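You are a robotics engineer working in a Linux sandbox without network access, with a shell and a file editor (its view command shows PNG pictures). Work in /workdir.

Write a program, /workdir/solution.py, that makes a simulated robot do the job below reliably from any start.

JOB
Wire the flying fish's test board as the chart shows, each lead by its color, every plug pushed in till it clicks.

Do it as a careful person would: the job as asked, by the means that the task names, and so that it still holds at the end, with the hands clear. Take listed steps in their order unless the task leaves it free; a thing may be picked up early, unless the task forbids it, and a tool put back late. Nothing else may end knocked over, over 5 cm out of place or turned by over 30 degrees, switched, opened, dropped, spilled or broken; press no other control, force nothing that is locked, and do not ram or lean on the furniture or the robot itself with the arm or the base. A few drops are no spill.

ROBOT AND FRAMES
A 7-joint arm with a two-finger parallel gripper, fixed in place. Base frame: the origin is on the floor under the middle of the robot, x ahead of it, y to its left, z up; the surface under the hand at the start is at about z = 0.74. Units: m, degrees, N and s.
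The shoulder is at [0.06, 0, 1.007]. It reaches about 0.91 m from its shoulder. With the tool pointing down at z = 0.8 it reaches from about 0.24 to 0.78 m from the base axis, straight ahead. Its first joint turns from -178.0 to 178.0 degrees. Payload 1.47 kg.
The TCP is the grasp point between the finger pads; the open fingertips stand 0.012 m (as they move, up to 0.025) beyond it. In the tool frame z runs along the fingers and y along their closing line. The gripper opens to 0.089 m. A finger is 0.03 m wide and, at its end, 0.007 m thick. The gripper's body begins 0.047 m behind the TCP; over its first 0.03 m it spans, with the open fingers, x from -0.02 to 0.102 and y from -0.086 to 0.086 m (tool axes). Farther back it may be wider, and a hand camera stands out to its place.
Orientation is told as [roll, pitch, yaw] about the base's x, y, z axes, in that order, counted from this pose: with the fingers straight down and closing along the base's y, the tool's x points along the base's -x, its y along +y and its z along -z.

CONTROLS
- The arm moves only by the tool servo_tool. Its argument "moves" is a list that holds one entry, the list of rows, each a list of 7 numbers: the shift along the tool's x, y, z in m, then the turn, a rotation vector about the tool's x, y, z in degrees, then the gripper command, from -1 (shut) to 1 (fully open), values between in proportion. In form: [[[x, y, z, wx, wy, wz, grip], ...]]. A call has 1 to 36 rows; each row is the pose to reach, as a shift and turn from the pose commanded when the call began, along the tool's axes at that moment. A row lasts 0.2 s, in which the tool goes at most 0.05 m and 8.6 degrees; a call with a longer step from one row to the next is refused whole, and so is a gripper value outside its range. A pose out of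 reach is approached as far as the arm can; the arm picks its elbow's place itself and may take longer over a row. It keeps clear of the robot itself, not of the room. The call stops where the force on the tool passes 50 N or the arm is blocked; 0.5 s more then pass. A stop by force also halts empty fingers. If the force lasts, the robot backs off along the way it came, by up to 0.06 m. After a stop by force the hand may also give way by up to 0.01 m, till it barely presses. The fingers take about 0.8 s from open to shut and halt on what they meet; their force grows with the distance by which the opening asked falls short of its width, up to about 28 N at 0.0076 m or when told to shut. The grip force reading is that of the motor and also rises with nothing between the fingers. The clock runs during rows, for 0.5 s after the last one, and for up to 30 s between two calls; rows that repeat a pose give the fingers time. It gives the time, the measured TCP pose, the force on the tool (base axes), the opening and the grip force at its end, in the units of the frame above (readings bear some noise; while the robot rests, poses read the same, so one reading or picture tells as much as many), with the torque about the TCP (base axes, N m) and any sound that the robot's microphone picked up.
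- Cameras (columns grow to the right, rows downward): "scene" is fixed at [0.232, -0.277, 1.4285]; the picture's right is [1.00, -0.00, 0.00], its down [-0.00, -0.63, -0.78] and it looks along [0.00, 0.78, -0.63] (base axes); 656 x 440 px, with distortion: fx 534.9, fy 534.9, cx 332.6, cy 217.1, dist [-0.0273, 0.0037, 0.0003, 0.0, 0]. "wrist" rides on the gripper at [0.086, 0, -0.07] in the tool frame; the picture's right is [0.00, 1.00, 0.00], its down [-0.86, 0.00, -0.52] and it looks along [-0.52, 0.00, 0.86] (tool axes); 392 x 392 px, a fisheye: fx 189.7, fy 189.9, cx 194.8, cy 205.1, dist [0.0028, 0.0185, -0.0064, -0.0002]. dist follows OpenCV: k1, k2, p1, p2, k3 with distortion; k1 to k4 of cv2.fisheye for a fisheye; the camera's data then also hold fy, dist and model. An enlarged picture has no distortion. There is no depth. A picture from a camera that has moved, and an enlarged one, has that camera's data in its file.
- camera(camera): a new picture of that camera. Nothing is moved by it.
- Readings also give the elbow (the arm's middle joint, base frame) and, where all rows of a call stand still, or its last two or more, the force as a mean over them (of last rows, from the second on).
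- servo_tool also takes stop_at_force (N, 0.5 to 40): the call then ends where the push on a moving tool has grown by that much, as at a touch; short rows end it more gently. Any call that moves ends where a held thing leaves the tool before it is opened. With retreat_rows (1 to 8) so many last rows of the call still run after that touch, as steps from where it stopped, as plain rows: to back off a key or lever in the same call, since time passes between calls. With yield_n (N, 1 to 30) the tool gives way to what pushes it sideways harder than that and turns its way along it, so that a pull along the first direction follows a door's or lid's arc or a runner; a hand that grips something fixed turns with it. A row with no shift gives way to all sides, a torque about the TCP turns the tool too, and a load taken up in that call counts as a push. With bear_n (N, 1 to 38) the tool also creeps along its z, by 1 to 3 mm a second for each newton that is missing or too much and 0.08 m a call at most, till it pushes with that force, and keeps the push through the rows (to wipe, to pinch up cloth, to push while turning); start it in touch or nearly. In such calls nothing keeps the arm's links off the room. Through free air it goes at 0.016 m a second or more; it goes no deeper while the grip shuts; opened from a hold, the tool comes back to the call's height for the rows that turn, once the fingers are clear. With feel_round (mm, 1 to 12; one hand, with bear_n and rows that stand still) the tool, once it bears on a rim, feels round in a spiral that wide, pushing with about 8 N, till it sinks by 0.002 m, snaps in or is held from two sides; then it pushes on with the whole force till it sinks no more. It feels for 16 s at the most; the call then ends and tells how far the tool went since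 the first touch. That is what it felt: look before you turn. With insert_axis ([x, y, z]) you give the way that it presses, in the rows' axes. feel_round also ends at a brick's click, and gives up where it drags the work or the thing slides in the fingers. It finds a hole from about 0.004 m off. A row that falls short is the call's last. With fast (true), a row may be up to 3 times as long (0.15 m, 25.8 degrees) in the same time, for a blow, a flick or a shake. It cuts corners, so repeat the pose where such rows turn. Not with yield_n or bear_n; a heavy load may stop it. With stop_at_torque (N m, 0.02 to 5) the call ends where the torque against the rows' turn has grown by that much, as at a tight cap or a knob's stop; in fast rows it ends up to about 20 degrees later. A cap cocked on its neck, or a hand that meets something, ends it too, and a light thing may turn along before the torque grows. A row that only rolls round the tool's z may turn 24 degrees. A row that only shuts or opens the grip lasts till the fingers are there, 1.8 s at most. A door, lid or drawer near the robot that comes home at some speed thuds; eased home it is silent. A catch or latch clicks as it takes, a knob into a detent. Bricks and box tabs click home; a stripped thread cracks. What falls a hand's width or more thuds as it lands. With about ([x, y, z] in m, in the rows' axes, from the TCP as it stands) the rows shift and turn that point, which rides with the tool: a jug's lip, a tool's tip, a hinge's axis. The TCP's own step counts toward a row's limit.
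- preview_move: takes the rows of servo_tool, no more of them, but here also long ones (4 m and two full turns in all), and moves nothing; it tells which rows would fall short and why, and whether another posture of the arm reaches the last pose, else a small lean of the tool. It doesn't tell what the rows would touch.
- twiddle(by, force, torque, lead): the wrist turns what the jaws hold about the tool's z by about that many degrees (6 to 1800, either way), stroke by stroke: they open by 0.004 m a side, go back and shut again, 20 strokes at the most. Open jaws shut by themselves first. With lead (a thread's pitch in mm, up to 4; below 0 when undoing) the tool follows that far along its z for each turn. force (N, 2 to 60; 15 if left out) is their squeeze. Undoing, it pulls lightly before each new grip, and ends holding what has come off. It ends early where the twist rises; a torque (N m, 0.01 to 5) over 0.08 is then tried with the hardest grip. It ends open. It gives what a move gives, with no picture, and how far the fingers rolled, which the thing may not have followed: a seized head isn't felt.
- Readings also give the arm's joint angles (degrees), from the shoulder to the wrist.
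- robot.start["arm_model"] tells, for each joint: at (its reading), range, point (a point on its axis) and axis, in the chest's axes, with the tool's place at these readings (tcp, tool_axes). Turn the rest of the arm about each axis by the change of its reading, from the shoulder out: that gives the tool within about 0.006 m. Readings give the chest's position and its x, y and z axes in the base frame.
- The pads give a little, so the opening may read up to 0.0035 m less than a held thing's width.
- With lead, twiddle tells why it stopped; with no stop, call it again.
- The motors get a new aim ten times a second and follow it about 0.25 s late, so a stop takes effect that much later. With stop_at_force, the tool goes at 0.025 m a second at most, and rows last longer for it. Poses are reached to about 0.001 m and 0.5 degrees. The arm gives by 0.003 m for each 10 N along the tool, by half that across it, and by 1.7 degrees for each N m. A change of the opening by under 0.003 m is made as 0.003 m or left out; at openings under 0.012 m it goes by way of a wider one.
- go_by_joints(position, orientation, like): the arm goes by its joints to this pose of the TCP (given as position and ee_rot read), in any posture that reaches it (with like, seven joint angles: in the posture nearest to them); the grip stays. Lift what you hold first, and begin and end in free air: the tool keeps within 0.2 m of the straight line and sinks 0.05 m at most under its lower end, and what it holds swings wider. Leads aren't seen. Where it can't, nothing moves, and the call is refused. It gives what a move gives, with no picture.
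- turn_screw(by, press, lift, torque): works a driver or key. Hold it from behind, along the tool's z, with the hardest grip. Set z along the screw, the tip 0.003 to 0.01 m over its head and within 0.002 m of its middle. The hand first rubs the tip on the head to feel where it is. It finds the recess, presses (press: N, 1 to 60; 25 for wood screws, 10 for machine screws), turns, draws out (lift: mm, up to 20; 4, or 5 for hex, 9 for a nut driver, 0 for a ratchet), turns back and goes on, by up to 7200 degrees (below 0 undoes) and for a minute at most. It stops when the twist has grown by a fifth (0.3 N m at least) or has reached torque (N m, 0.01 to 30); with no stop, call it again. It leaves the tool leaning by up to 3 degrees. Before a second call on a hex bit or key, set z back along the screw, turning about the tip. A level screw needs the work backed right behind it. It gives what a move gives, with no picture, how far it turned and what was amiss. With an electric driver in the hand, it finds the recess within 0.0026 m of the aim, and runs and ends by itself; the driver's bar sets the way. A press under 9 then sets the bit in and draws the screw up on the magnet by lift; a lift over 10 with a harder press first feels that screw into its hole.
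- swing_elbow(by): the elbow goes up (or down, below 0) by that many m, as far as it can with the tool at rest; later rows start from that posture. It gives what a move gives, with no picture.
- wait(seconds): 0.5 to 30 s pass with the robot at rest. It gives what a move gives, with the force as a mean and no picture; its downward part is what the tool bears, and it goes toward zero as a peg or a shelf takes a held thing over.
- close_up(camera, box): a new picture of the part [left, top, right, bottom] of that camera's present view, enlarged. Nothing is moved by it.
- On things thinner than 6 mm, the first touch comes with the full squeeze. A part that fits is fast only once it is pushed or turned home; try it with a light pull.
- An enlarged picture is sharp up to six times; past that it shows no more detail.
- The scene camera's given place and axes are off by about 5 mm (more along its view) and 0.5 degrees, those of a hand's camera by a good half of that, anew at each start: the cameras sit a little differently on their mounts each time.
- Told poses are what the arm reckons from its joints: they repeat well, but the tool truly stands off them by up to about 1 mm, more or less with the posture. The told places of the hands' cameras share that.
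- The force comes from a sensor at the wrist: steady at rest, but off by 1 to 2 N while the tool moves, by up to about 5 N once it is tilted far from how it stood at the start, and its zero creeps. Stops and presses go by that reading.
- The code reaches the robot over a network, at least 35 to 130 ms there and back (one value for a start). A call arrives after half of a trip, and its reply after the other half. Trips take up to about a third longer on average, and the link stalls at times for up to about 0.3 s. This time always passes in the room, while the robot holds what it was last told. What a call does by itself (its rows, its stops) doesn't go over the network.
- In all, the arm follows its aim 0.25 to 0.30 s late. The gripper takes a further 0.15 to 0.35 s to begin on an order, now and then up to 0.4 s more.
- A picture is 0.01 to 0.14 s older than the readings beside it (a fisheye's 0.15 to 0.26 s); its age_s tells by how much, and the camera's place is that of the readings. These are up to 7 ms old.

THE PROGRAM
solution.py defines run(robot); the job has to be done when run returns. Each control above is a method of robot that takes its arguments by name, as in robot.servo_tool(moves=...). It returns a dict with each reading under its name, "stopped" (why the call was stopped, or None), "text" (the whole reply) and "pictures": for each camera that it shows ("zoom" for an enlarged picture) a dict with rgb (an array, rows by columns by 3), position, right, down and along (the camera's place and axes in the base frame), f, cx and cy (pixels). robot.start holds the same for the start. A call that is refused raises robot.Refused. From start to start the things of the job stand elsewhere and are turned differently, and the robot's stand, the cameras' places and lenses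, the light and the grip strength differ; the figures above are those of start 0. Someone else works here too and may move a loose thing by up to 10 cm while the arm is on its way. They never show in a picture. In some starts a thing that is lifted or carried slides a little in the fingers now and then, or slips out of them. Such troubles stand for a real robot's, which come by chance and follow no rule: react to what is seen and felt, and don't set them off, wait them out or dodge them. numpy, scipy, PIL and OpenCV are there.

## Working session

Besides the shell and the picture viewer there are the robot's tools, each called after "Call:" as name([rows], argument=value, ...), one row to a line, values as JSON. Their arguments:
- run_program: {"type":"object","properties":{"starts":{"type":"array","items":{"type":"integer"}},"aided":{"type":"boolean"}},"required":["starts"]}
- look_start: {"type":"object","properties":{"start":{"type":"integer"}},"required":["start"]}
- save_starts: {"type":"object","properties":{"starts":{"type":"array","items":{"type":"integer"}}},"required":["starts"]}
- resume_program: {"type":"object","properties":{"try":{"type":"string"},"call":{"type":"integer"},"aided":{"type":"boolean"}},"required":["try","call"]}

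Start 0 reads:
time: 0.0
position: [0.2498, 0.3983, 1.0674]
ee_rot: [0.1, 0.1, 0.0]
ft_force: [0.0, 0.0, 0.0]
ft_torque: [0.0, 0.0, 0.0]
grip_width: 0.0889
finger_force: 0.0
joint angles: [63.5, -7.5, 0.9, 108.6, 0.2, 78.9, -115.7]
elbow: [0.065, 0.013, 1.3042]
chest position: [-0.0, -0.0001, 1.007]
chest axes: [[1.0, 0.0002, 0.0], [-0.0002, 1.0, 0.0], [0.0, 0.0, 1.0]]
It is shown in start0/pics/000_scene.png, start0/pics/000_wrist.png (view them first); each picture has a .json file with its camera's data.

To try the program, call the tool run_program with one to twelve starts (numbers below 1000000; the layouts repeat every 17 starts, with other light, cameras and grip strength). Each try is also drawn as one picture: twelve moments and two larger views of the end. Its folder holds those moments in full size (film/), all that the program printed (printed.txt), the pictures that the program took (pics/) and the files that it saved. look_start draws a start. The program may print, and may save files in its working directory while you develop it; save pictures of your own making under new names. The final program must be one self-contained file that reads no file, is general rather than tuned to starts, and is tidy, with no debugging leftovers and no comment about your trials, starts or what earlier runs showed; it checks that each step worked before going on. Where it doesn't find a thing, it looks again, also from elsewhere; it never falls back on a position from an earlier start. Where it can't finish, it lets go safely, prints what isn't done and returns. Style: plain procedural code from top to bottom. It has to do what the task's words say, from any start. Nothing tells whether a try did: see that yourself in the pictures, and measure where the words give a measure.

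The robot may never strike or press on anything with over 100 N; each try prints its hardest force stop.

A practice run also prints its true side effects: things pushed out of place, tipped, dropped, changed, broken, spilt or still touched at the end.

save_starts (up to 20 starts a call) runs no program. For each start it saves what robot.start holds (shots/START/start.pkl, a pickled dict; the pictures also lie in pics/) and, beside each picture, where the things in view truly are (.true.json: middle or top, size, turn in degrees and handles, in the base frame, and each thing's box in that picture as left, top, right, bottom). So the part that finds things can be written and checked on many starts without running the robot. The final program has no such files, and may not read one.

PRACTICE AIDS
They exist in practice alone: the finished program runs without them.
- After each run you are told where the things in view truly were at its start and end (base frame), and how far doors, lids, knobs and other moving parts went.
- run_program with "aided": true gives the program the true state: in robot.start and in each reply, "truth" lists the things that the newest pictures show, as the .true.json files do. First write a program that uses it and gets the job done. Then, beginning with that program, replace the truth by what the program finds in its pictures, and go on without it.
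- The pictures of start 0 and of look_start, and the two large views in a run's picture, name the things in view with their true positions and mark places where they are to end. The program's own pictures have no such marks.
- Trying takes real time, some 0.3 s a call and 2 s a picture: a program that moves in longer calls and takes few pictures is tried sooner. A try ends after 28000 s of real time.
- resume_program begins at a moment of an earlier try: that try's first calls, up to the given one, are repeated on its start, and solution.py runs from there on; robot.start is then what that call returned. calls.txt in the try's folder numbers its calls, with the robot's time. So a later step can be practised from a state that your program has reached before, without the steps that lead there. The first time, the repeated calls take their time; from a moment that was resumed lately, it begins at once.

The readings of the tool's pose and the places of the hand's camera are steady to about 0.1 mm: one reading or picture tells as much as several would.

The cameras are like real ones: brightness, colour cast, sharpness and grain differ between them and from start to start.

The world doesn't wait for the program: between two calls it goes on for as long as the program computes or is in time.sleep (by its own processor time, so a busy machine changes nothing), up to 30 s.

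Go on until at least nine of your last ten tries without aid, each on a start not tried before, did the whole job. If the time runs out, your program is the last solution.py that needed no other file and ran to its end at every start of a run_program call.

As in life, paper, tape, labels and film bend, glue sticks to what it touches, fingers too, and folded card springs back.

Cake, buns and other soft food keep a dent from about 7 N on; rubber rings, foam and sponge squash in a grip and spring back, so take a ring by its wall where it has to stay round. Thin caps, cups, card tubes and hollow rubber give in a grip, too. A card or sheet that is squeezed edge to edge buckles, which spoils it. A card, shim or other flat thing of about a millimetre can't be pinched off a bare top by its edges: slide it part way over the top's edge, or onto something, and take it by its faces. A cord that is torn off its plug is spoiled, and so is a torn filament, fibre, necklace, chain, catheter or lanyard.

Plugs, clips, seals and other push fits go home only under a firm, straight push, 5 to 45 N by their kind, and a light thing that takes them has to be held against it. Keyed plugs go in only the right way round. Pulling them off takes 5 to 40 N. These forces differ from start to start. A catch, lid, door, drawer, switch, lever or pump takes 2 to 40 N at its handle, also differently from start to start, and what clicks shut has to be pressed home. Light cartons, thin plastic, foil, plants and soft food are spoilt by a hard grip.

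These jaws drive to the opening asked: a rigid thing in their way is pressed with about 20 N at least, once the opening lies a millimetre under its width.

```bash
cd /workdir; ls -laR . | head -50; cat start0/pics/*.json; nproc; free -g; python3 -c "import numpy, scipy, cv2, PIL; print(numpy.__version__, scipy.__version__, cv2.__version__)"
```

```text
.:
total 16
drwxr-xr-x  4 agent agent 4096 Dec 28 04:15 .
drwxr-xr-x 22 root  root  4096 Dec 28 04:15 ..
drwxr-xr-x  2 agent agent 4096 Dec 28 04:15 pics
drwxr-xr-x  3 agent agent 4096 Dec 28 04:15 start0

./pics:
total 8
drwxr-xr-x 2 agent agent 4096 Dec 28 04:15 .
drwxr-xr-x 4 agent agent 4096 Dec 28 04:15 ..

./start0:
total 12
drwxr-xr-x 3 agent agent 4096 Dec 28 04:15 .
drwxr-xr-x 4 agent agent 4096 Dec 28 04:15 ..
drwxr-xr-x 2 agent agent 4096 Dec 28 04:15 pics

./start0/pics:
total 644
drwxr-xr-x 2 agent agent   4096 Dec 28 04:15 .
drwxr-xr-x 3 agent agent   4096 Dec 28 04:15 ..
-rw-r--r-- 1 agent agent    269 Jan  1  1970 000_scene.json
-rw-r--r-- 1 agent agent 400920 Jan  1  1970 000_scene.png
-rw-r--r-- 1 agent agent    268 Jan  1  1970 000_wrist.json
-rw-r--r-- 1 agent agent 240293 Jan  1  1970 000_wrist.png
{"position": [0.232, -0.277, 1.4285], "right": [1.0, -0.0009, 0.0], "down": [-0.0006, -0.6301, -0.7765], "along": [0.0007, 0.7765, -0.6301], "f": 534.9, "cx": 332.6, "cy": 217.1, "fy": 534.9, "dist": [-0.0273, 0.0037, 0.0003, 0.0, 0], "model": "radial", "age_s": 0.109}{"position": [0.1635, 0.397, 1.1369], "right": [0.0004, 1.0, 0.0026], "down": [0.8566, -0.0016, 0.516], "along": [0.516, 0.002, -0.8566], "f": 189.7, "cx": 194.8, "cy": 205.1, "fy": 189.9, "dist": [0.0028, 0.0185, -0.0064, -0.0002], "model": "fisheye", "age_s": 0.217}2
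               total        used        free      shared  buff/cache   available
Mem:               3           0           3           0           0           3
Swap:              0           0           0
2.3.5 1.16.1 4.12.0
```

View /workdir/start0/pics/000_scene.png

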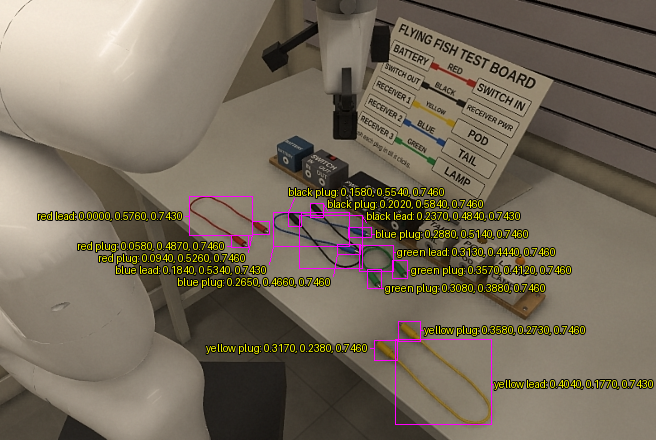

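View /workdir/start0/pics/000_wrist.png

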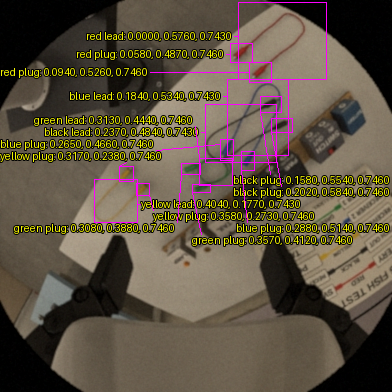

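Call:
save_starts(starts=[0,1,2,3,4,5,6,7,8,9,10,11,12,13,14,15,16])

```text
shots/0: start.pkl, pics/000_scene.true.json, pics/000_wrist.true.json
shots/1: start.pkl, pics/000_scene.true.json, pics/000_wrist.true.json
shots/2: start.pkl, pics/000_scene.true.json, pics/000_wrist.true.json
shots/3: start.pkl, pics/000_scene.true.json, pics/000_wrist.true.json
shots/4: start.pkl, pics/000_scene.true.json, pics/000_wrist.true.json
shots/5: start.pkl, pics/000_scene.true.json, pics/000_wrist.true.json
shots/6: start.pkl, pics/000_scene.true.json, pics/000_wrist.true.json
shots/7: start.pkl, pics/000_scene.true.json, pics/000_wrist.true.json
shots/8: start.pkl, pics/000_scene.true.json, pics/000_wrist.true.json
shots/9: start.pkl, pics/000_scene.true.json, pics/000_wrist.true.json
shots/10: start.pkl, pics/000_scene.true.json, pics/000_wrist.true.json
shots/11: start.pkl, pics/000_scene.true.json, pics/000_wrist.true.json
shots/12: start.pkl, pics/000_scene.true.json, pics/000_wrist.true.json
shots/13: start.pkl, pics/000_scene.true.json, pics/000_wrist.true.json
shots/14: start.pkl, pics/000_scene.true.json, pics/000_wrist.true.json
shots/15: start.pkl, pics/000_scene.true.json, pics/000_wrist.true.json
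shots/16: start.pkl, pics/000_scene.true.json, pics/000_wrist.true.json
```

Call:
look_start(start=1)

```text
time: 0.0
position: [0.4413, 0.301, 0.9831]
ee_rot: [0.0, 0.0, 0.0]
ft_force: [0.0, 0.0, 0.0]
ft_torque: [0.0, 0.0, 0.0]
grip_width: 0.089
finger_force: 0.0
joint angles: [33.5, 2.5, 4.9, 111.4, -0.2, 66.1, -141.5]
elbow: [0.112, 0.04, 1.2971]
chest position: [0.0001, 0.0, 1.0069]
chest axes: [[1.0, 0.0002, 0.0], [-0.0002, 1.0, 0.0], [0.0, 0.0, 1.0]]
pictures: runs/002_start1/pics/000_scene.png, runs/002_start1/pics/000_wrist.png
```

```bash
cd /workdir; ls -R shots/0 runs; cat shots/0/pics/000_scene.true.json; echo; python3 -c "
import pickle
s=pickle.load(open('shots/0/start.pkl','rb'))
for k,v in s.items():
    if k=='pictures':
        for c,p in v.items():
            print(c,{a:(b if a!='rgb' else b.shape) for a,b in p.items()})
    else: print(k,v)
"
```

```text
runs:
002_start1

runs/002_start1:
pics

runs/002_start1/pics:
000_scene.json
000_scene.png
000_wrist.json
000_wrist.png

shots/0:
pics
start.pkl

shots/0/pics:
000_scene.json
000_scene.png
000_scene.true.json
000_wrist.json
000_wrist.png
000_wrist.true.json
{"time_s": 0.0, "things": [{"name": "red lead", "centre": [0.0, 0.576, 0.743], "corners": [[0.042, 0.501, 0.746], [0.079, 0.54, 0.746], [-0.032, 0.631, 0.742], [-0.061, 0.599, 0.742]], "top_z": 0.746, "box": [189, 196, 252, 235]}, {"name": "red plug", "centre": [0.058, 0.487, 0.746], "size": [0.012, 0.012, 0.046], "yaw": -132.0, "tilt": 90, "foot_top_z": [0.74, 0.752], "box": [231, 235, 248, 247]}, {"name": "red plug", "centre": [0.094, 0.526, 0.746], "size": [0.012, 0.012, 0.046], "yaw": -132.0, "tilt": 90, "foot_top_z": [0.74, 0.752], "box": [252, 221, 269, 234]}, {"name": "black lead", "centre": [0.237, 0.484, 0.743], "corners": [[0.288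, 0.448, 0.742], [0.213, 0.567, 0.746], [0.17, 0.537, 0.746], [0.253, 0.423, 0.742]], "top_z": 0.747, "box": [299, 215, 362, 268]}, {"name": "black plug", "centre": [0.158, 0.554, 0.746], "size": [0.012, 0.012, 0.046], "yaw": 33.0, "tilt": 90, "foot_top_z": [0.74, 0.753], "box": [288, 212, 301, 226]}, {"name": "black plug", "centre": [0.202, 0.584, 0.746], "size": [0.012, 0.012, 0.046], "yaw": 31.0, "tilt": 90, "foot_top_z": [0.74, 0.752], "box": [310, 203, 323, 217]}, {"name": "yellow lead", "centre": [0.404, 0.177, 0.743], "corners": [[0.459, 0.14, 0.742], [0.371, 0.257, 0.746], [0.33, 0.222, 0.746], [0.434, 0.117, 0.742]], "top_z": 0.746, "box": [395, 339, 491, 424]}, {"name": "yellow plug", "centre": [0.317, 0.238, 0.746], "size": [0.012, 0.012, 0.046], "yaw": 41.0, "tilt": 90, "foot_top_z": [0.74, 0.752], "box": [374, 340, 397, 360]}, {"name": "yellow plug", "centre": [0.358, 0.273, 0.746], "size": [0.012, 0.012, 0.046], "yaw": 41.0, "tilt": 90, "foot_top_z": [0.74, 0.752], "box": [398, 321, 420, 341]}, {"name": "blue lead", "centre": [0.184, 0.534, 0.743], "corners": [[0.247, 0.475, 0.746], [0.27, 0.524, 0.746], [0.134, 0.575, 0.742], [0.119, 0.542, 0.742]], "top_z": 0.746, "box": [273, 212, 349, 246]}, {"name": "blue plug", "centre": [0.265, 0.466, 0.746], "size": [0.012, 0.012, 0.046], "yaw": -115.0, "tilt": 90, "foot_top_z": [0.74, 0.752], "box": [337, 244, 360, 254]}, {"name": "blue plug", "centre": [0.288, 0.514, 0.746], "size": [0.012, 0.012, 0.046], "yaw": -117.0, "tilt": 90, "foot_top_z": [0.74, 0.752], "box": [348, 227, 371, 237]}, {"name": "green lead", "centre": [0.313, 0.444, 0.746], "corners": [[0.348, 0.43, 0.746], [0.319, 0.477, 0.742], [0.29, 0.463, 0.744], [0.299, 0.407, 0.746]], "top_z": 0.751, "box": [359, 245, 393, 271]}, {"name": "green plug",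 "centre": [0.308, 0.388, 0.746], "size": [0.012, 0.012, 0.046], "yaw": -154.0, "tilt": 90, "foot_top_z": [0.74, 0.752], "box": [367, 269, 381, 288]}, {"name": "green plug", "centre": [0.357, 0.412, 0.746], "size": [0.012, 0.012, 0.046], "yaw": -154.0, "tilt": 90, "foot_top_z": [0.74, 0.752], "box": [392, 260, 407, 278]}]}
stopped None
text time: 0.0
position: [0.2498, 0.3983, 1.0674]
ee_rot: [0.1, 0.1, 0.0]
ft_force: [0.0, 0.0, 0.0]
ft_torque: [0.0, 0.0, 0.0]
grip_width: 0.0889
finger_force: 0.0
joint angles: [63.5, -7.5, 0.9, 108.6, 0.2, 78.9, -115.7]
elbow: [0.065, 0.013, 1.3042]
chest position: [-0.0, -0.0001, 1.007]
chest axes: [[1.0, 0.0002, 0.0], [-0.0002, 1.0, 0.0], [0.0, 0.0, 1.0]]
time 0.0
position [0.2498, 0.3983, 1.0674]
ee_rot [0.1, 0.1, 0.0]
ft_force [0.0, 0.0, 0.0]
ft_torque [0.0, 0.0, 0.0]
grip_width 0.0889
finger_force 0.0
joint angles [63.5, -7.5, 0.9, 108.6, 0.2, 78.9, -115.7]
elbow [0.065, 0.013, 1.3042]
chest position [-0.0, -0.0001, 1.007]
chest axes [[1.0, 0.0002, 0.0], [-0.0002, 1.0, 0.0], [0.0, 0.0, 1.0]]
scene {'position': array([ 0.232 , -0.277 ,  1.4285]), 'right': array([ 1.e+00, -9.e-04,  0.e+00]), 'down': array([-6.000e-04, -6.301e-01, -7.765e-01]), 'along': array([ 7.000e-04,  7.765e-01, -6.301e-01]), 'f': 534.9, 'cx': 332.6, 'cy': 217.1, 'fy': 534.9, 'dist': array([-0.0273,  0.0037,  0.0003,  0.    ,  0.    ]), 'model': 'radial', 'age_s': 0.109, 'rgb': (440, 656, 3)}
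wrist {'position': array([0.1635, 0.397 , 1.1369]), 'right': array([4.0e-04, 1.0e+00, 2.6e-03]), 'down': array([ 0.8566, -0.0016,  0.516 ]), 'along': array([ 0.516 ,  0.002 , -0.8566]), 'f': 189.7, 'cx': 194.8, 'cy': 205.1, 'fy': 189.9, 'dist': array([ 0.0028,  0.0185, -0.0064, -0.0002]), 'model': 'fisheye', 'age_s': 0.217, 'rgb': (392, 392, 3)}
arm_model {'at': [63.48, -7.47, 0.92, 108.59, 0.2, 78.86, -115.67], 'range': [[-175.0, 175.0], [-116.0, 118.0], [-175.0, 175.0], [-3.0, 181.0], [-175.0, 175.0], [-95.0, 178.0], [-175.0, 175.0]], 'point': [[0.06, 0.0, 0.0], [0.06, 0.0, 0.0], [0.043, -0.0341, 0.2905], [0.0655, 0.0129, 0.2973], [0.2172, 0.3294, 0.3073], [0.2172, 0.3294, 0.3073], [0.2499, 0.398, 0.2103]], 'axis': [[0.0, 0.0, 1.0], [-0.8948, 0.4465, 0.0], [-0.058, -0.1163, 0.9915], [-0.9018, 0.4322, -0.0021], [0.4244, 0.8847, -0.1929], [-0.9015, 0.4328, 0.0014], [-0.0011, 0.0009, -1.0]], 'slides': [False, False, False, False, False, False, False], 'tcp': [0.2498, 0.3982, 0.0605], 'tool_axes': [[-1.0, -0.0004, 0.0011], [-0.0004, 1.0, 0.0009], [-0.0011, 0.0009, -1.0]]}
```

```bash
cd /workdir; mkdir -p tmp; python3 -c "
import pickle,cv2,numpy as np
ims=[];ws=[]
for i in range(17):
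    s=pickle.load(open(f'shots/{i}/start.pkl','rb'))
    a=s['pictures']['scene']['rgb'][:,:,::-1].copy(); cv2.putText(a,str(i),(5,25),0,0.8,(0,255,255),2); ims.append(a)
    b=s['pictures']['wrist']['rgb'][:,:,::-1].copy(); cv2.putText(b,str(i),(5,25),0,0.8,(0,255,255),2); ws.append(b)
    print(i,s['position'],s['ee_rot'],a.shape,b.shape,np.round(s['pictures']['scene']['position'],2),np.round(s['pictures']['scene']['along'],2), s['pictures']['scene']['f'])
ims.append(ims[0]*0)
for k in range(3):
    cv2.imwrite(f'tmp/sc{k}.png',np.vstack([np.hstack(ims[6*k+2*r:6*k+2*r+2]) for r in range(3)]))
"
```

```text
0 [0.2498, 0.3983, 1.0674] [0.1, 0.1, 0.0] (440, 656, 3) (392, 392, 3) [ 0.23 -0.28  1.43] [ 0.    0.78 -0.63] 534.9
1 [0.4413, 0.301, 0.9831] [0.0, 0.0, 0.0] (440, 656, 3) (392, 392, 3) [-0.37  0.32  1.36] [ 0.84  0.02 -0.54] 582.4
2 [0.3652, 0.2847, 1.0875] [0.0, 0.0, 0.0] (440, 656, 3) (392, 392, 3) [-0.4   0.56  1.93] [ 0.53 -0.11 -0.84] 582.4
3 [0.3067, 0.3744, 1.0723] [0.0, 0.0, 0.0] (440, 656, 3) (392, 392, 3) [-0.33  0.43  1.43] [ 0.79 -0.13 -0.6 ] 579.3
4 [0.4116, -0.0274, 1.074] [-0.2, 0.1, 0.0] (440, 656, 3) (392, 392, 3) [-0.37  0.46  1.85] [ 0.66 -0.04 -0.75] 582.4
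5 [-0.0053, 0.3968, 1.0272] [0.0, 0.0, 0.1] (440, 656, 3) (392, 392, 3) [ 0.34 -0.3   1.47] [-0.12  0.73 -0.67] 568.8
6 [0.4061, 0.2216, 1.0759] [0.0, 0.0, 0.0] (440, 656, 3) (392, 392, 3) [-0.45  0.55  1.47] [ 0.73 -0.15 -0.67] 512.8
7 [0.3162, 0.4199, 1.0301] [0.0, 0.0, 0.0] (440, 656, 3) (392, 392, 3) [ 0.53 -0.11  1.64] [-0.15  0.48 -0.87] 528.8
8 [0.21, 0.3154, 1.0079] [-0.1, -0.3, 0.1] (440, 656, 3) (392, 392, 3) [ 0.29 -0.7   1.51] [ 0.03  0.86 -0.52] 582.4
9 [0.0912, 0.375, 1.0247] [0.0, 0.0, 0.0] (440, 656, 3) (392, 392, 3) [-0.21  0.71  1.54] [ 0.54 -0.34 -0.77] 463.9
10 [0.3855, 0.1532, 0.9898] [0.1, 0.0, 0.0] (440, 656, 3) (392, 392, 3) [-0.24  0.57  1.53] [ 0.66 -0.13 -0.74] 502.0
11 [0.3802, 0.1642, 1.044] [-0.1, -0.1, -0.1] (440, 656, 3) (392, 392, 3) [-0.41  0.63  1.4 ] [ 0.78 -0.21 -0.59] 582.4
12 [0.2056, 0.4227, 0.9872] [0.1, 0.0, 0.0] (440, 656, 3) (392, 392, 3) [ 0.54 -0.45  1.38] [-0.22  0.79 -0.57] 551.8
13 [-0.0532, 0.4526, 0.9821] [0.0, 0.0, 0.0] (440, 656, 3) (392, 392, 3) [ 0.22 -0.5   1.73] [ 0.07  0.74 -0.67] 582.4
14 [0.372, 0.1223, 0.9952] [-0.1, 0.0, 0.0] (440, 656, 3) (392, 392, 3) [-0.26  0.57  1.59] [ 0.59 -0.18 -0.79] 543.1
15 [0.414, 0.3368, 1.0186] [0.0, 0.0, 0.0] (440, 656, 3) (392, 392, 3) [-0.33  0.47  1.53] [ 0.65 -0.13 -0.75] 518.0
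16 [0.3768, 0.1176, 1.092] [0.0, 0.0, 0.0] (440, 656, 3) (392, 392, 3) [-0.4   0.5   1.41] [ 0.78 -0.2  -0.59] 578.6
```

View /workdir/tmp/sc0.png

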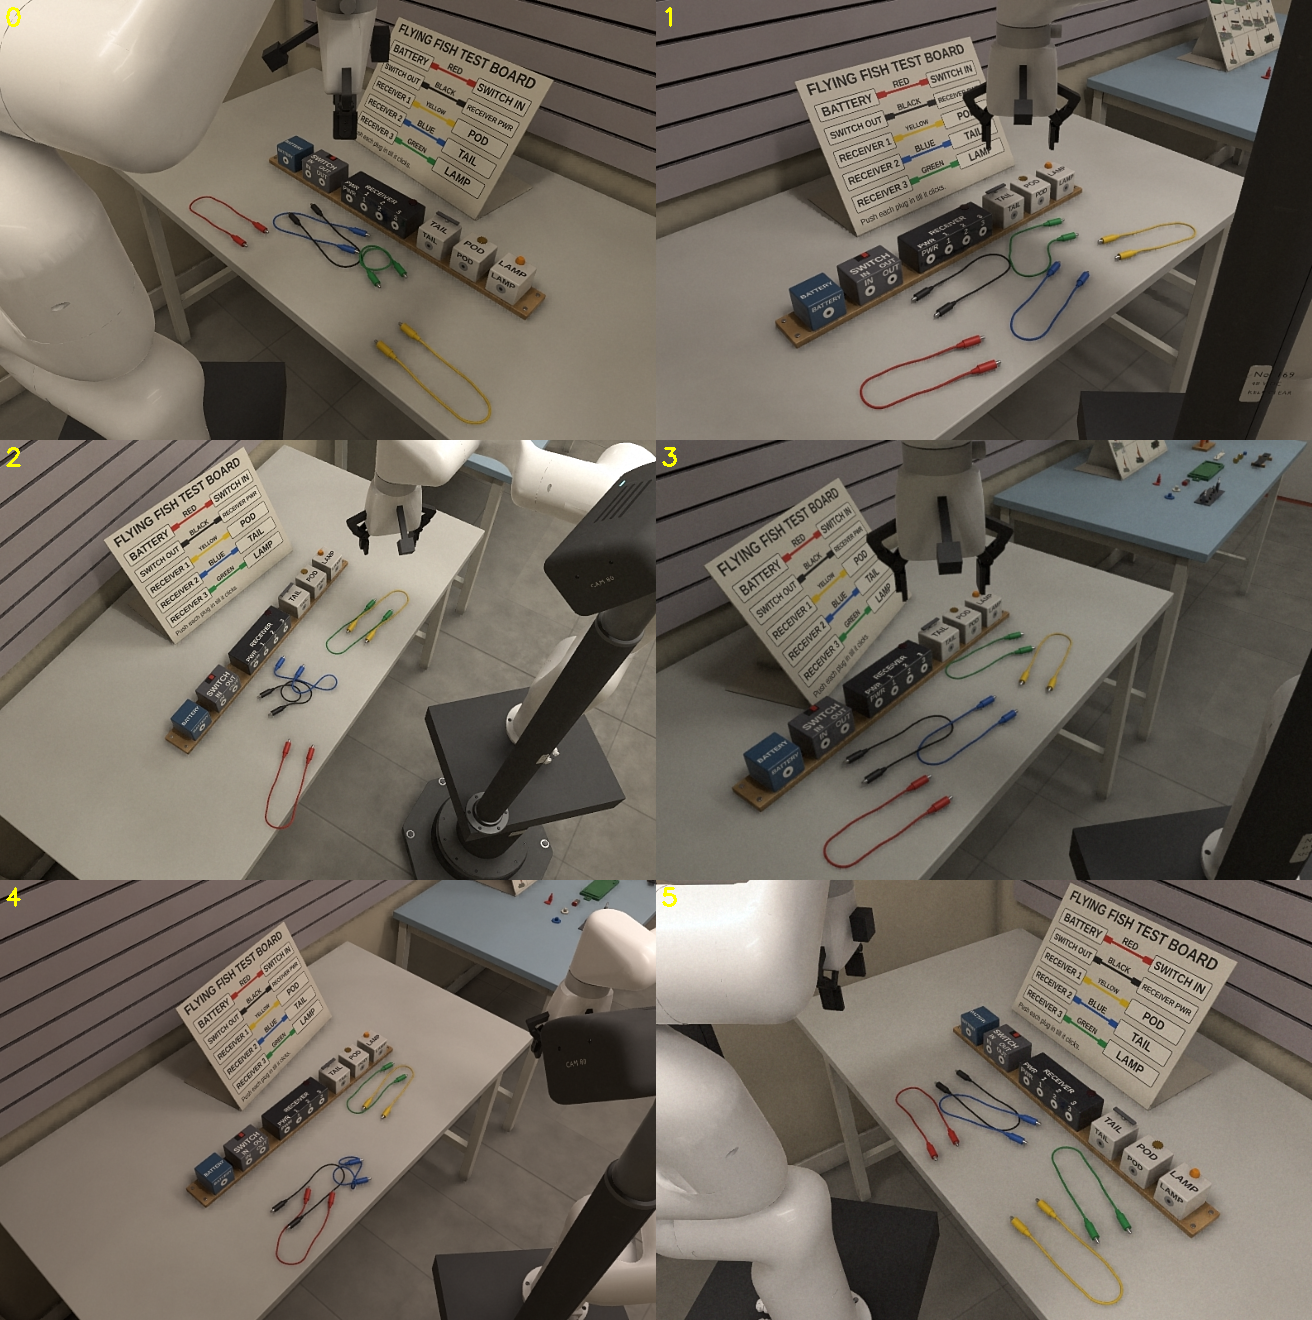

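View /workdir/tmp/sc1.png

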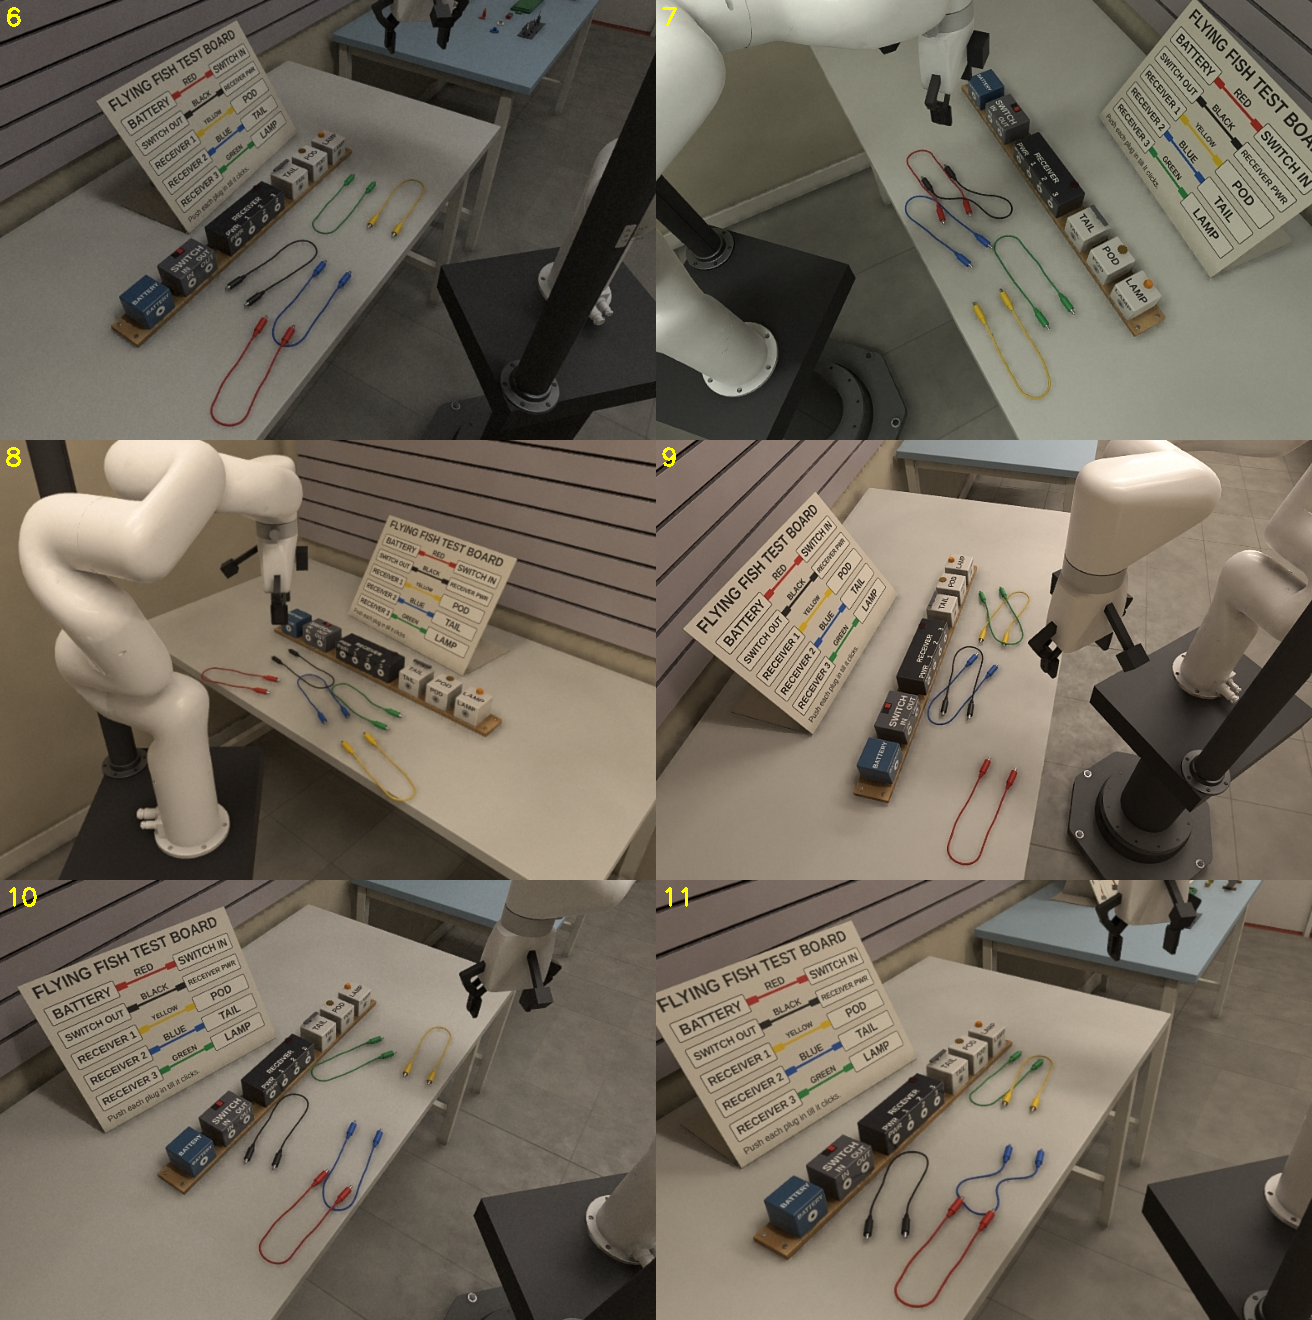

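View /workdir/tmp/sc2.png

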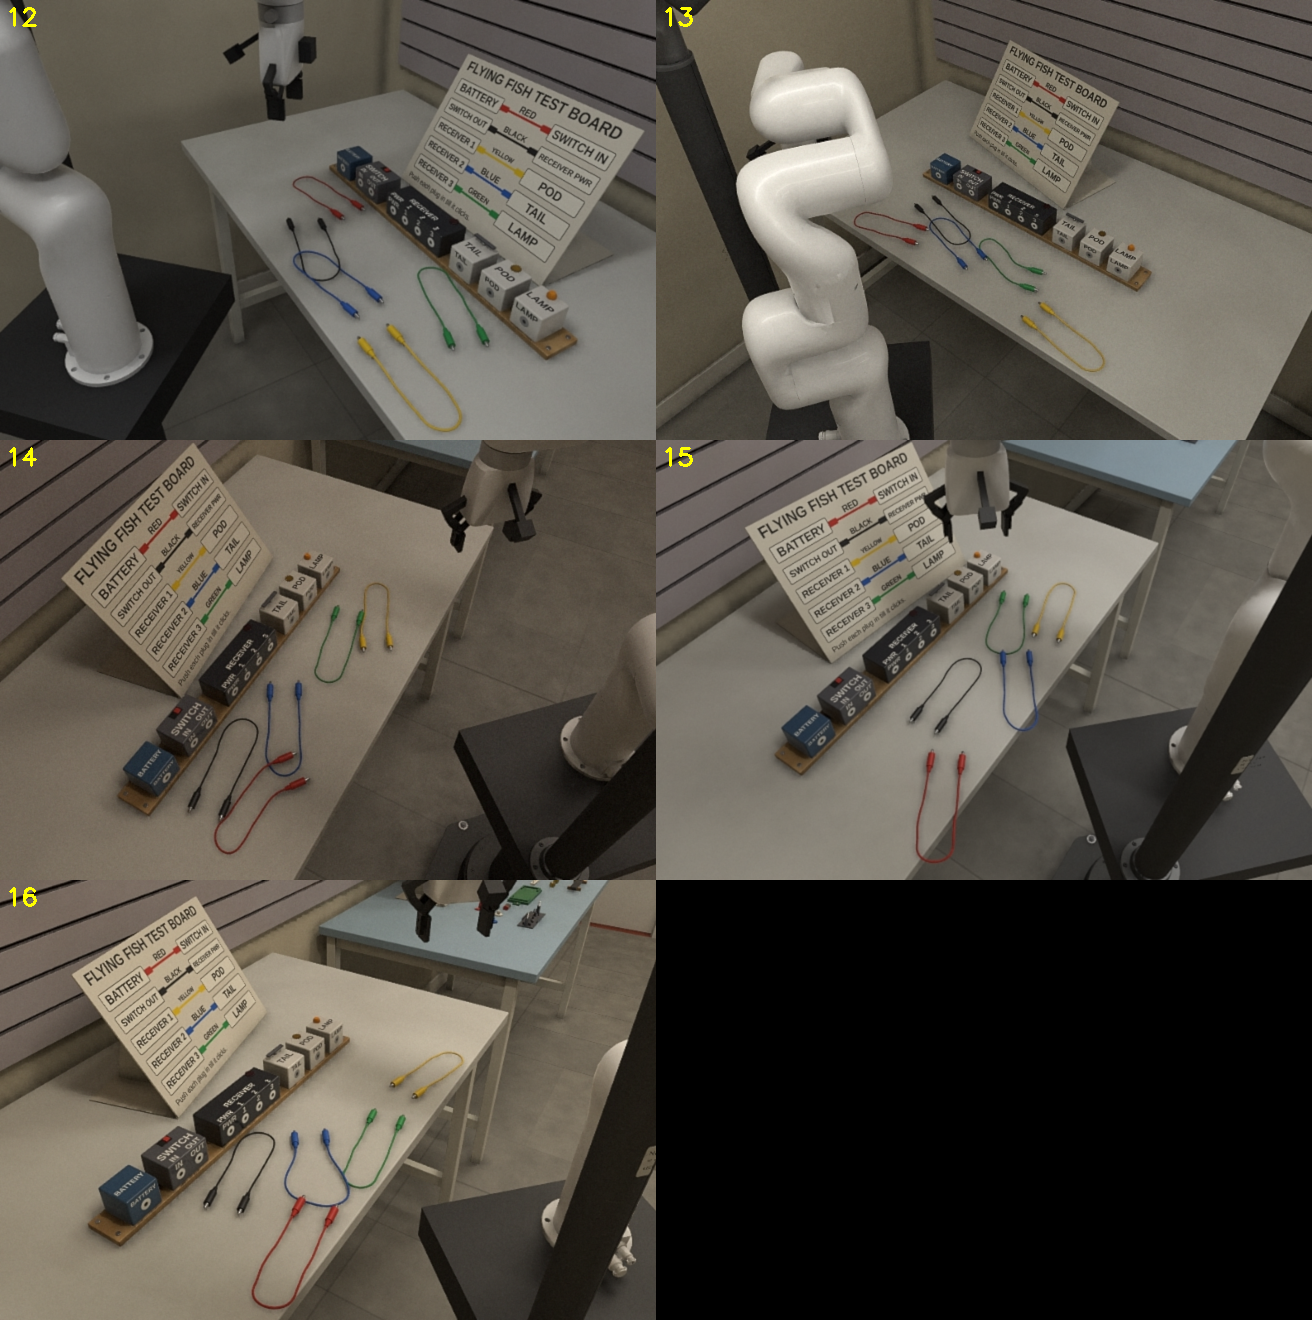

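```bash
cd /workdir; python3 -c "
import json,numpy as np
for i in range(17):
    t=json.load(open(f'shots/{i}/pics/000_scene.true.json'))
    names=set(x['name'] for x in t['things'])
    print(i, len(t['things']), [n for n in names if 'plug' not in n and 'lead' not in n])
    print('   ', ' | '.join('%s %s %s'%(x['name'][:3],x['centre'],x['yaw']) for x in t['things'] if 'plug' in x['name']))
"
cat > solution.py <<'E'
import numpy as np
def run(robot):
    print(robot.start.keys())
    print(robot.start.get('truth'))
    for box in ([260,120,400,240],[340,160,480,280],[430,210,560,330],[360,310,440,370],[350,0,560,220],[230,0,420,160]):
        r=robot.close_up(camera='scene',box=box)
        print(r['text'])
        print({k:(v if k!='rgb' else v.shape) for k,v in r['pictures']['zoom'].items()})
    r=robot.close_up(camera='wrist',box=[100,100,300,300])
    print(r['text'])
    print({k:(v if k!='rgb' else v.shape) for k,v in r['pictures']['zoom'].items()})
    r=robot.servo_tool(moves=[[[0,0,0.02,0,0,0,0]]])
    print(r['text']); print(r.keys(), r['pictures'].keys())
    r=robot.preview_move(moves=[[[0,0,0.2,0,0,90,0]]])
    print(r)
E
```

```text
0 15 []
    red [0.058, 0.487, 0.746] -132.0 | red [0.094, 0.526, 0.746] -132.0 | bla [0.158, 0.554, 0.746] 33.0 | bla [0.202, 0.584, 0.746] 31.0 | yel [0.317, 0.238, 0.746] 41.0 | yel [0.358, 0.273, 0.746] 41.0 | blu [0.265, 0.466, 0.746] -115.0 | blu [0.288, 0.514, 0.746] -117.0 | gre [0.308, 0.388, 0.746] -154.0 | gre [0.357, 0.412, 0.746] -154.0
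1 16 ['wiring chart']
    red [0.198, 0.345, 0.746] -153.0 | red [0.246, 0.369, 0.746] -153.0 | bla [0.316, 0.414, 0.746] 49.0 | bla [0.352, 0.455, 0.746] 49.0 | yel [0.469, 0.105, 0.746] 26.0 | yel [0.517, 0.129, 0.746] 26.0 | blu [0.399, 0.188, 0.746] -120.0 | blu [0.426, 0.235, 0.746] -120.0 | gre [0.522, 0.203, 0.746] -155.0 | gre [0.571, 0.226, 0.746] -155.0
2 15 []
    red [0.102, 0.504, 0.746] -117.0 | red [0.127, 0.552, 0.746] -117.0 | bla [0.222, 0.558, 0.746] 20.0 | bla [0.273, 0.577, 0.746] 20.0 | yel [0.378, 0.3, 0.746] 45.0 | yel [0.416, 0.339, 0.746] 45.0 | blu [0.314, 0.489, 0.746] -130.0 | blu [0.348, 0.53, 0.746] -129.0 | gre [0.433, 0.241, 0.746] -141.0 | gre [0.474, 0.275, 0.746] -141.0
3 15 []
    red [0.233, 0.398, 0.746] -150.0 | red [0.28, 0.425, 0.746] -150.0 | bla [0.305, 0.495, 0.746] 34.0 | bla [0.351, 0.523, 0.746] 32.0 | yel [0.479, 0.164, 0.746] 60.0 | yel [0.506, 0.211, 0.746] 60.0 | blu [0.405, 0.261, 0.746] -147.0 | blu [0.45, 0.292, 0.746] -148.0 | gre [0.594, 0.189, 0.746] -168.0 | gre [0.647, 0.2, 0.746] -168.0
4 15 []
    red [0.306, 0.422, 0.746] -103.0 | red [0.318, 0.474, 0.746] -103.0 | bla [0.25, 0.503, 0.746] 39.0 | bla [0.292, 0.537, 0.746] 39.0 | yel [0.543, 0.274, 0.746] 55.0 | yel [0.574, 0.319, 0.746] 55.0 | blu [0.348, 0.351, 0.746] -167.0 | blu [0.4, 0.364, 0.746] -167.0 | gre [0.657, 0.222, 0.746] -147.0 | gre [0.703, 0.251, 0.746] -147.0
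5 15 []
    red [0.127, 0.335, 0.746] -147.0 | red [0.156, 0.374, 0.746] -147.0 | bla [0.107, 0.502, 0.746] 54.0 | bla [0.14, 0.545, 0.746] 53.0 | yel [0.295, 0.207, 0.746] 48.0 | yel [0.331, 0.247, 0.746] 48.0 | blu [0.267, 0.39, 0.746] -113.0 | blu [0.285, 0.44, 0.746] -110.0 | gre [0.404, 0.215, 0.746] -153.0 | gre [0.452, 0.24, 0.746] -153.0
6 15 []
    red [0.061, 0.521, 0.746] -126.0 | red [0.089, 0.564, 0.746] -124.0 | bla [0.148, 0.57, 0.746] 35.0 | bla [0.193, 0.601, 0.746] 35.0 | yel [0.269, 0.272, 0.746] 50.0 | yel [0.303, 0.313, 0.746] 50.0 | blu [0.161, 0.403, 0.746] -132.0 | blu [0.198, 0.443, 0.746] -132.0 | gre [0.412, 0.29, 0.746] -132.0 | gre [0.448, 0.33, 0.746] -132.0
7 15 []
    red [0.294, 0.364, 0.746] -146.0 | red [0.339, 0.395, 0.746] -146.0 | bla [0.244, 0.424, 0.746] 50.0 | bla [0.279, 0.465, 0.746] 50.0 | yel [0.425, 0.194, 0.746] 44.0 | yel [0.464, 0.231, 0.746] 44.0 | blu [0.367, 0.284, 0.746] -116.0 | blu [0.391, 0.332, 0.746] -116.0 | gre [0.534, 0.214, 0.746] -132.0 | gre [0.57, 0.254, 0.746] -132.0
8 15 []
    red [0.147, 0.406, 0.746] -113.0 | red [0.168, 0.455, 0.746] -113.0 | bla [0.175, 0.54, 0.746] 40.0 | bla [0.216, 0.575, 0.746] 40.0 | yel [0.336, 0.201, 0.746] 28.0 | yel [0.383, 0.226, 0.746] 29.0 | blu [0.286, 0.299, 0.746] -159.0 | blu [0.337, 0.318, 0.746] -160.0 | gre [0.409, 0.27, 0.746] -128.0 | gre [0.442, 0.312, 0.746] -128.0
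9 15 []
    red [0.08, 0.483, 0.746] -146.0 | red [0.125, 0.513, 0.746] -146.0 | bla [0.248, 0.472, 0.746] 51.0 | bla [0.283, 0.513, 0.746] 51.0 | yel [0.37, 0.306, 0.746] 45.0 | yel [0.408, 0.345, 0.746] 45.0 | blu [0.31, 0.381, 0.746] -157.0 | blu [0.359, 0.402, 0.746] -157.0 | gre [0.506, 0.225, 0.746] -105.0 | gre [0.519, 0.277, 0.746] -105.0
10 15 []
    red [0.212, 0.454, 0.746] -140.0 | red [0.253, 0.488, 0.746] -140.0 | bla [0.306, 0.561, 0.746] 65.0 | bla [0.329, 0.61, 0.746] 65.0 | yel [0.458, 0.212, 0.746] 54.0 | yel [0.49, 0.255, 0.746] 54.0 | blu [0.323, 0.364, 0.746] -122.0 | blu [0.351, 0.41, 0.746] -122.0 | gre [0.543, 0.286, 0.746] -164.0 | gre [0.595, 0.301, 0.746] -164.0
11 15 []
    red [0.155, 0.481, 0.746] -134.0 | red [0.192, 0.52, 0.746] -134.0 | bla [0.173, 0.598, 0.746] 78.0 | bla [0.184, 0.651, 0.746] 78.0 | yel [0.404, 0.323, 0.746] 58.0 | yel [0.433, 0.369, 0.746] 58.0 | blu [0.262, 0.363, 0.746] -118.0 | blu [0.287, 0.41, 0.746] -118.0 | gre [0.531, 0.274, 0.746] -141.0 | gre [0.573, 0.309, 0.746] -141.0
12 16 ['wiring chart']
    red [0.298, 0.442, 0.746] -127.0 | red [0.33, 0.485, 0.746] -127.0 | bla [0.216, 0.384, 0.746] 31.0 | bla [0.276, 0.401, 0.746] 34.0 | yel [0.43, 0.111, 0.746] 45.0 | yel [0.468, 0.149, 0.746] 45.0 | blu [0.388, 0.181, 0.746] -126.0 | blu [0.42, 0.226, 0.746] -129.0 | gre [0.551, 0.158, 0.746] -157.0 | gre [0.6, 0.18, 0.746] -157.0
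13 15 []
    red [0.125, 0.508, 0.746] -120.0 | red [0.152, 0.555, 0.746] -120.0 | bla [0.147, 0.628, 0.746] 31.0 | bla [0.193, 0.656, 0.746] 30.0 | yel [0.372, 0.239, 0.746] 37.0 | yel [0.415, 0.272, 0.746] 37.0 | blu [0.245, 0.421, 0.746] -152.0 | blu [0.293, 0.446, 0.746] -153.0 | gre [0.387, 0.333, 0.746] -118.0 | gre [0.413, 0.381, 0.746] -118.0
14 15 []
    red [0.144, 0.52, 0.746] -171.0 | red [0.197, 0.528, 0.746] -171.0 | bla [0.135, 0.644, 0.746] 58.0 | bla [0.163, 0.69, 0.746] 58.0 | yel [0.391, 0.267, 0.746] 78.0 | yel [0.402, 0.319, 0.746] 78.0 | blu [0.328, 0.471, 0.746] -104.0 | blu [0.341, 0.524, 0.746] -104.0 | gre [0.471, 0.302, 0.746] -122.0 | gre [0.499, 0.348, 0.746] -122.0
15 16 ['wiring chart']
    red [0.129, 0.422, 0.746] -106.0 | red [0.144, 0.474, 0.746] -106.0 | bla [0.213, 0.446, 0.746] 51.0 | bla [0.247, 0.488, 0.746] 51.0 | yel [0.391, 0.167, 0.746] 61.0 | yel [0.417, 0.214, 0.746] 61.0 | blu [0.343, 0.247, 0.746] -100.0 | blu [0.352, 0.3, 0.746] -100.0 | gre [0.513, 0.212, 0.746] -112.0 | gre [0.534, 0.262, 0.746] -112.0
16 15 []
    red [0.176, 0.354, 0.746] -125.0 | red [0.207, 0.398, 0.746] -125.0 | bla [0.23, 0.479, 0.746] 63.0 | bla [0.255, 0.528, 0.746] 63.0 | yel [0.437, 0.117, 0.746] 34.0 | yel [0.482, 0.147, 0.746] 34.0 | blu [0.353, 0.321, 0.746] -98.0 | blu [0.36, 0.375, 0.746] -98.0 | gre [0.36, 0.182, 0.746] -124.0 | gre [0.39, 0.226, 0.746] -124.0
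```

Call:
run_program(starts=[0], aided=true)

```text
start 0: the program ran to its end; ended at 2 s after 9 calls; force stops 0; side effects: none; picture: runs/003_start0/film.png
truly, at the start (base frame, m): red lead middle [0.0, 0.576, 0.743]; red plug middle [0.058, 0.487, 0.746], turned -132.0 degrees; red plug middle [0.094, 0.526, 0.746], turned -132.0 degrees; black lead middle [0.237, 0.484, 0.743]; black plug middle [0.158, 0.554, 0.746], turned 33.0 degrees; black plug middle [0.202, 0.584, 0.746], turned 31.0 degrees; yellow lead middle [0.404, 0.177, 0.743]; yellow plug middle [0.317, 0.238, 0.746], turned 41.0 degrees; yellow plug middle [0.358, 0.273, 0.746], turned 41.0 degrees; blue lead middle [0.184, 0.534, 0.743]; blue plug middle [0.265, 0.466, 0.746], turned -115.0 degrees; blue plug middle [0.288, 0.514, 0.746], turned -117.0 degrees; green lead middle [0.313, 0.444, 0.746]; green plug middle [0.308, 0.388, 0.746], turned -154.0 degrees; green plug middle [0.357, 0.412, 0.746], turned -154.0 degrees
truly, at the end (base frame, m): red lead middle [0.0, 0.576, 0.743]; red plug middle [0.058, 0.487, 0.746], turned -132.0 degrees; red plug middle [0.094, 0.526, 0.746], turned -132.0 degrees; black lead middle [0.237, 0.484, 0.743]; black plug middle [0.158, 0.554, 0.746], turned 33.0 degrees; black plug middle [0.202, 0.584, 0.746], turned 31.0 degrees; yellow lead middle [0.404, 0.177, 0.743]; yellow plug middle [0.317, 0.238, 0.746], turned 41.0 degrees; yellow plug middle [0.358, 0.273, 0.746], turned 41.0 degrees; blue lead middle [0.184, 0.534, 0.743]; blue plug middle [0.265, 0.466, 0.746], turned -115.0 degrees; blue plug middle [0.288, 0.514, 0.746], turned -117.0 degrees; green lead middle [0.313, 0.444, 0.746]; green plug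 middle [0.308, 0.388, 0.746], turned -154.0 degrees; green plug middle [0.357, 0.412, 0.746], turned -154.0 degrees
e tool's z of", 'chest position', 'chest axes', 'truth', 'pictures']) dict_keys([])
{'stopped': None, 'text': 'every row is in reach', 'every row is in reach': '', 'truth': [{'name': 'red lead', 'centre': [0.0, 0.576, 0.743], 'corners': [[0.042, 0.501, 0.746], [0.079, 0.54, 0.746], [-0.032, 0.631, 0.742], [-0.061, 0.599, 0.742]], 'top_z': 0.746}, {'name': 'red plug', 'centre': [0.058, 0.487, 0.746], 'size': [0.012, 0.012, 0.046], 'yaw': -132.0, 'tilt': 90, 'foot_top_z': [0.74, 0.752]}, {'name': 'red plug', 'centre': [0.094, 0.526, 0.746], 'size': [0.012, 0.012, 0.046], 'yaw': -132.0, 'tilt': 90, 'foot_top_z': [0.74, 0.752]}, {'name': 'black lead', 'centre': [0.237, 0.484, 0.743], 'corners': [[0.288, 0.448, 0.742], [0.213, 0.567, 0.746], [0.17, 0.537, 0.746], [0.253, 0.423, 0.742]], 'top_z': 0.747}, {'name': 'black plug', 'centre': [0.158, 0.554, 0.746], 'size': [0.012, 0.012, 0.046], 'yaw': 33.0, 'tilt': 90, 'foot_top_z': [0.74, 0.753]}, {'name': 'black plug', 'centre': [0.202, 0.584, 0.746], 'size': [0.012, 0.012, 0.046], 'yaw': 31.0, 'tilt': 90, 'foot_top_z': [0.74, 0.752]}, {'name': 'yellow lead', 'centre': [0.404, 0.177, 0.743], 'corners': [[0.459, 0.14, 0.742], [0.371, 0.257, 0.746], [0.33, 0.222, 0.746], [0.434, 0.117, 0.742]], 'top_z': 0.746}, {'name': 'yellow plug', 'centre': [0.317, 0.238, 0.746], 'size': [0.012, 0.012, 0.046], 'yaw': 41.0, 'tilt': 90, 'foot_top_z': [0.74, 0.752]}, {'name': 'yellow plug', 'centre': [0.358, 0.273, 0.746], 'size': [0.012, 0.012, 0.046], 'yaw': 41.0, 'tilt': 90, 'foot_top_z': [0.74, 0.752]}, {'name': 'blue lead', 'centre': [0.184, 0.534, 0.743], 'corners': [[0.247, 0.475, 0.746], [0.27, 0.524, 0.746], [0.134, 0.575,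 0.742], [0.119, 0.542, 0.742]], 'top_z': 0.746}, {'name': 'blue plug', 'centre': [0.265, 0.466, 0.746], 'size': [0.012, 0.012, 0.046], 'yaw': -115.0, 'tilt': 90, 'foot_top_z': [0.74, 0.752]}, {'name': 'blue plug', 'centre': [0.288, 0.514, 0.746], 'size': [0.012, 0.012, 0.046], 'yaw': -117.0, 'tilt': 90, 'foot_top_z': [0.74, 0.752]}, {'name': 'green lead', 'centre': [0.313, 0.444, 0.746], 'corners': [[0.348, 0.43, 0.746], [0.319, 0.477, 0.742], [0.29, 0.463, 0.744], [0.299, 0.407, 0.746]], 'top_z': 0.751}, {'name': 'green plug', 'centre': [0.308, 0.388, 0.746], 'size': [0.012, 0.012, 0.046], 'yaw': -154.0, 'tilt': 90, 'foot_top_z': [0.74, 0.752]}, {'name': 'green plug', 'centre': [0.357, 0.412, 0.746], 'size': [0.012, 0.012, 0.046], 'yaw': -154.0, 'tilt': 90, 'foot_top_z': [0.74, 0.752]}], 'pictures': {}}
```

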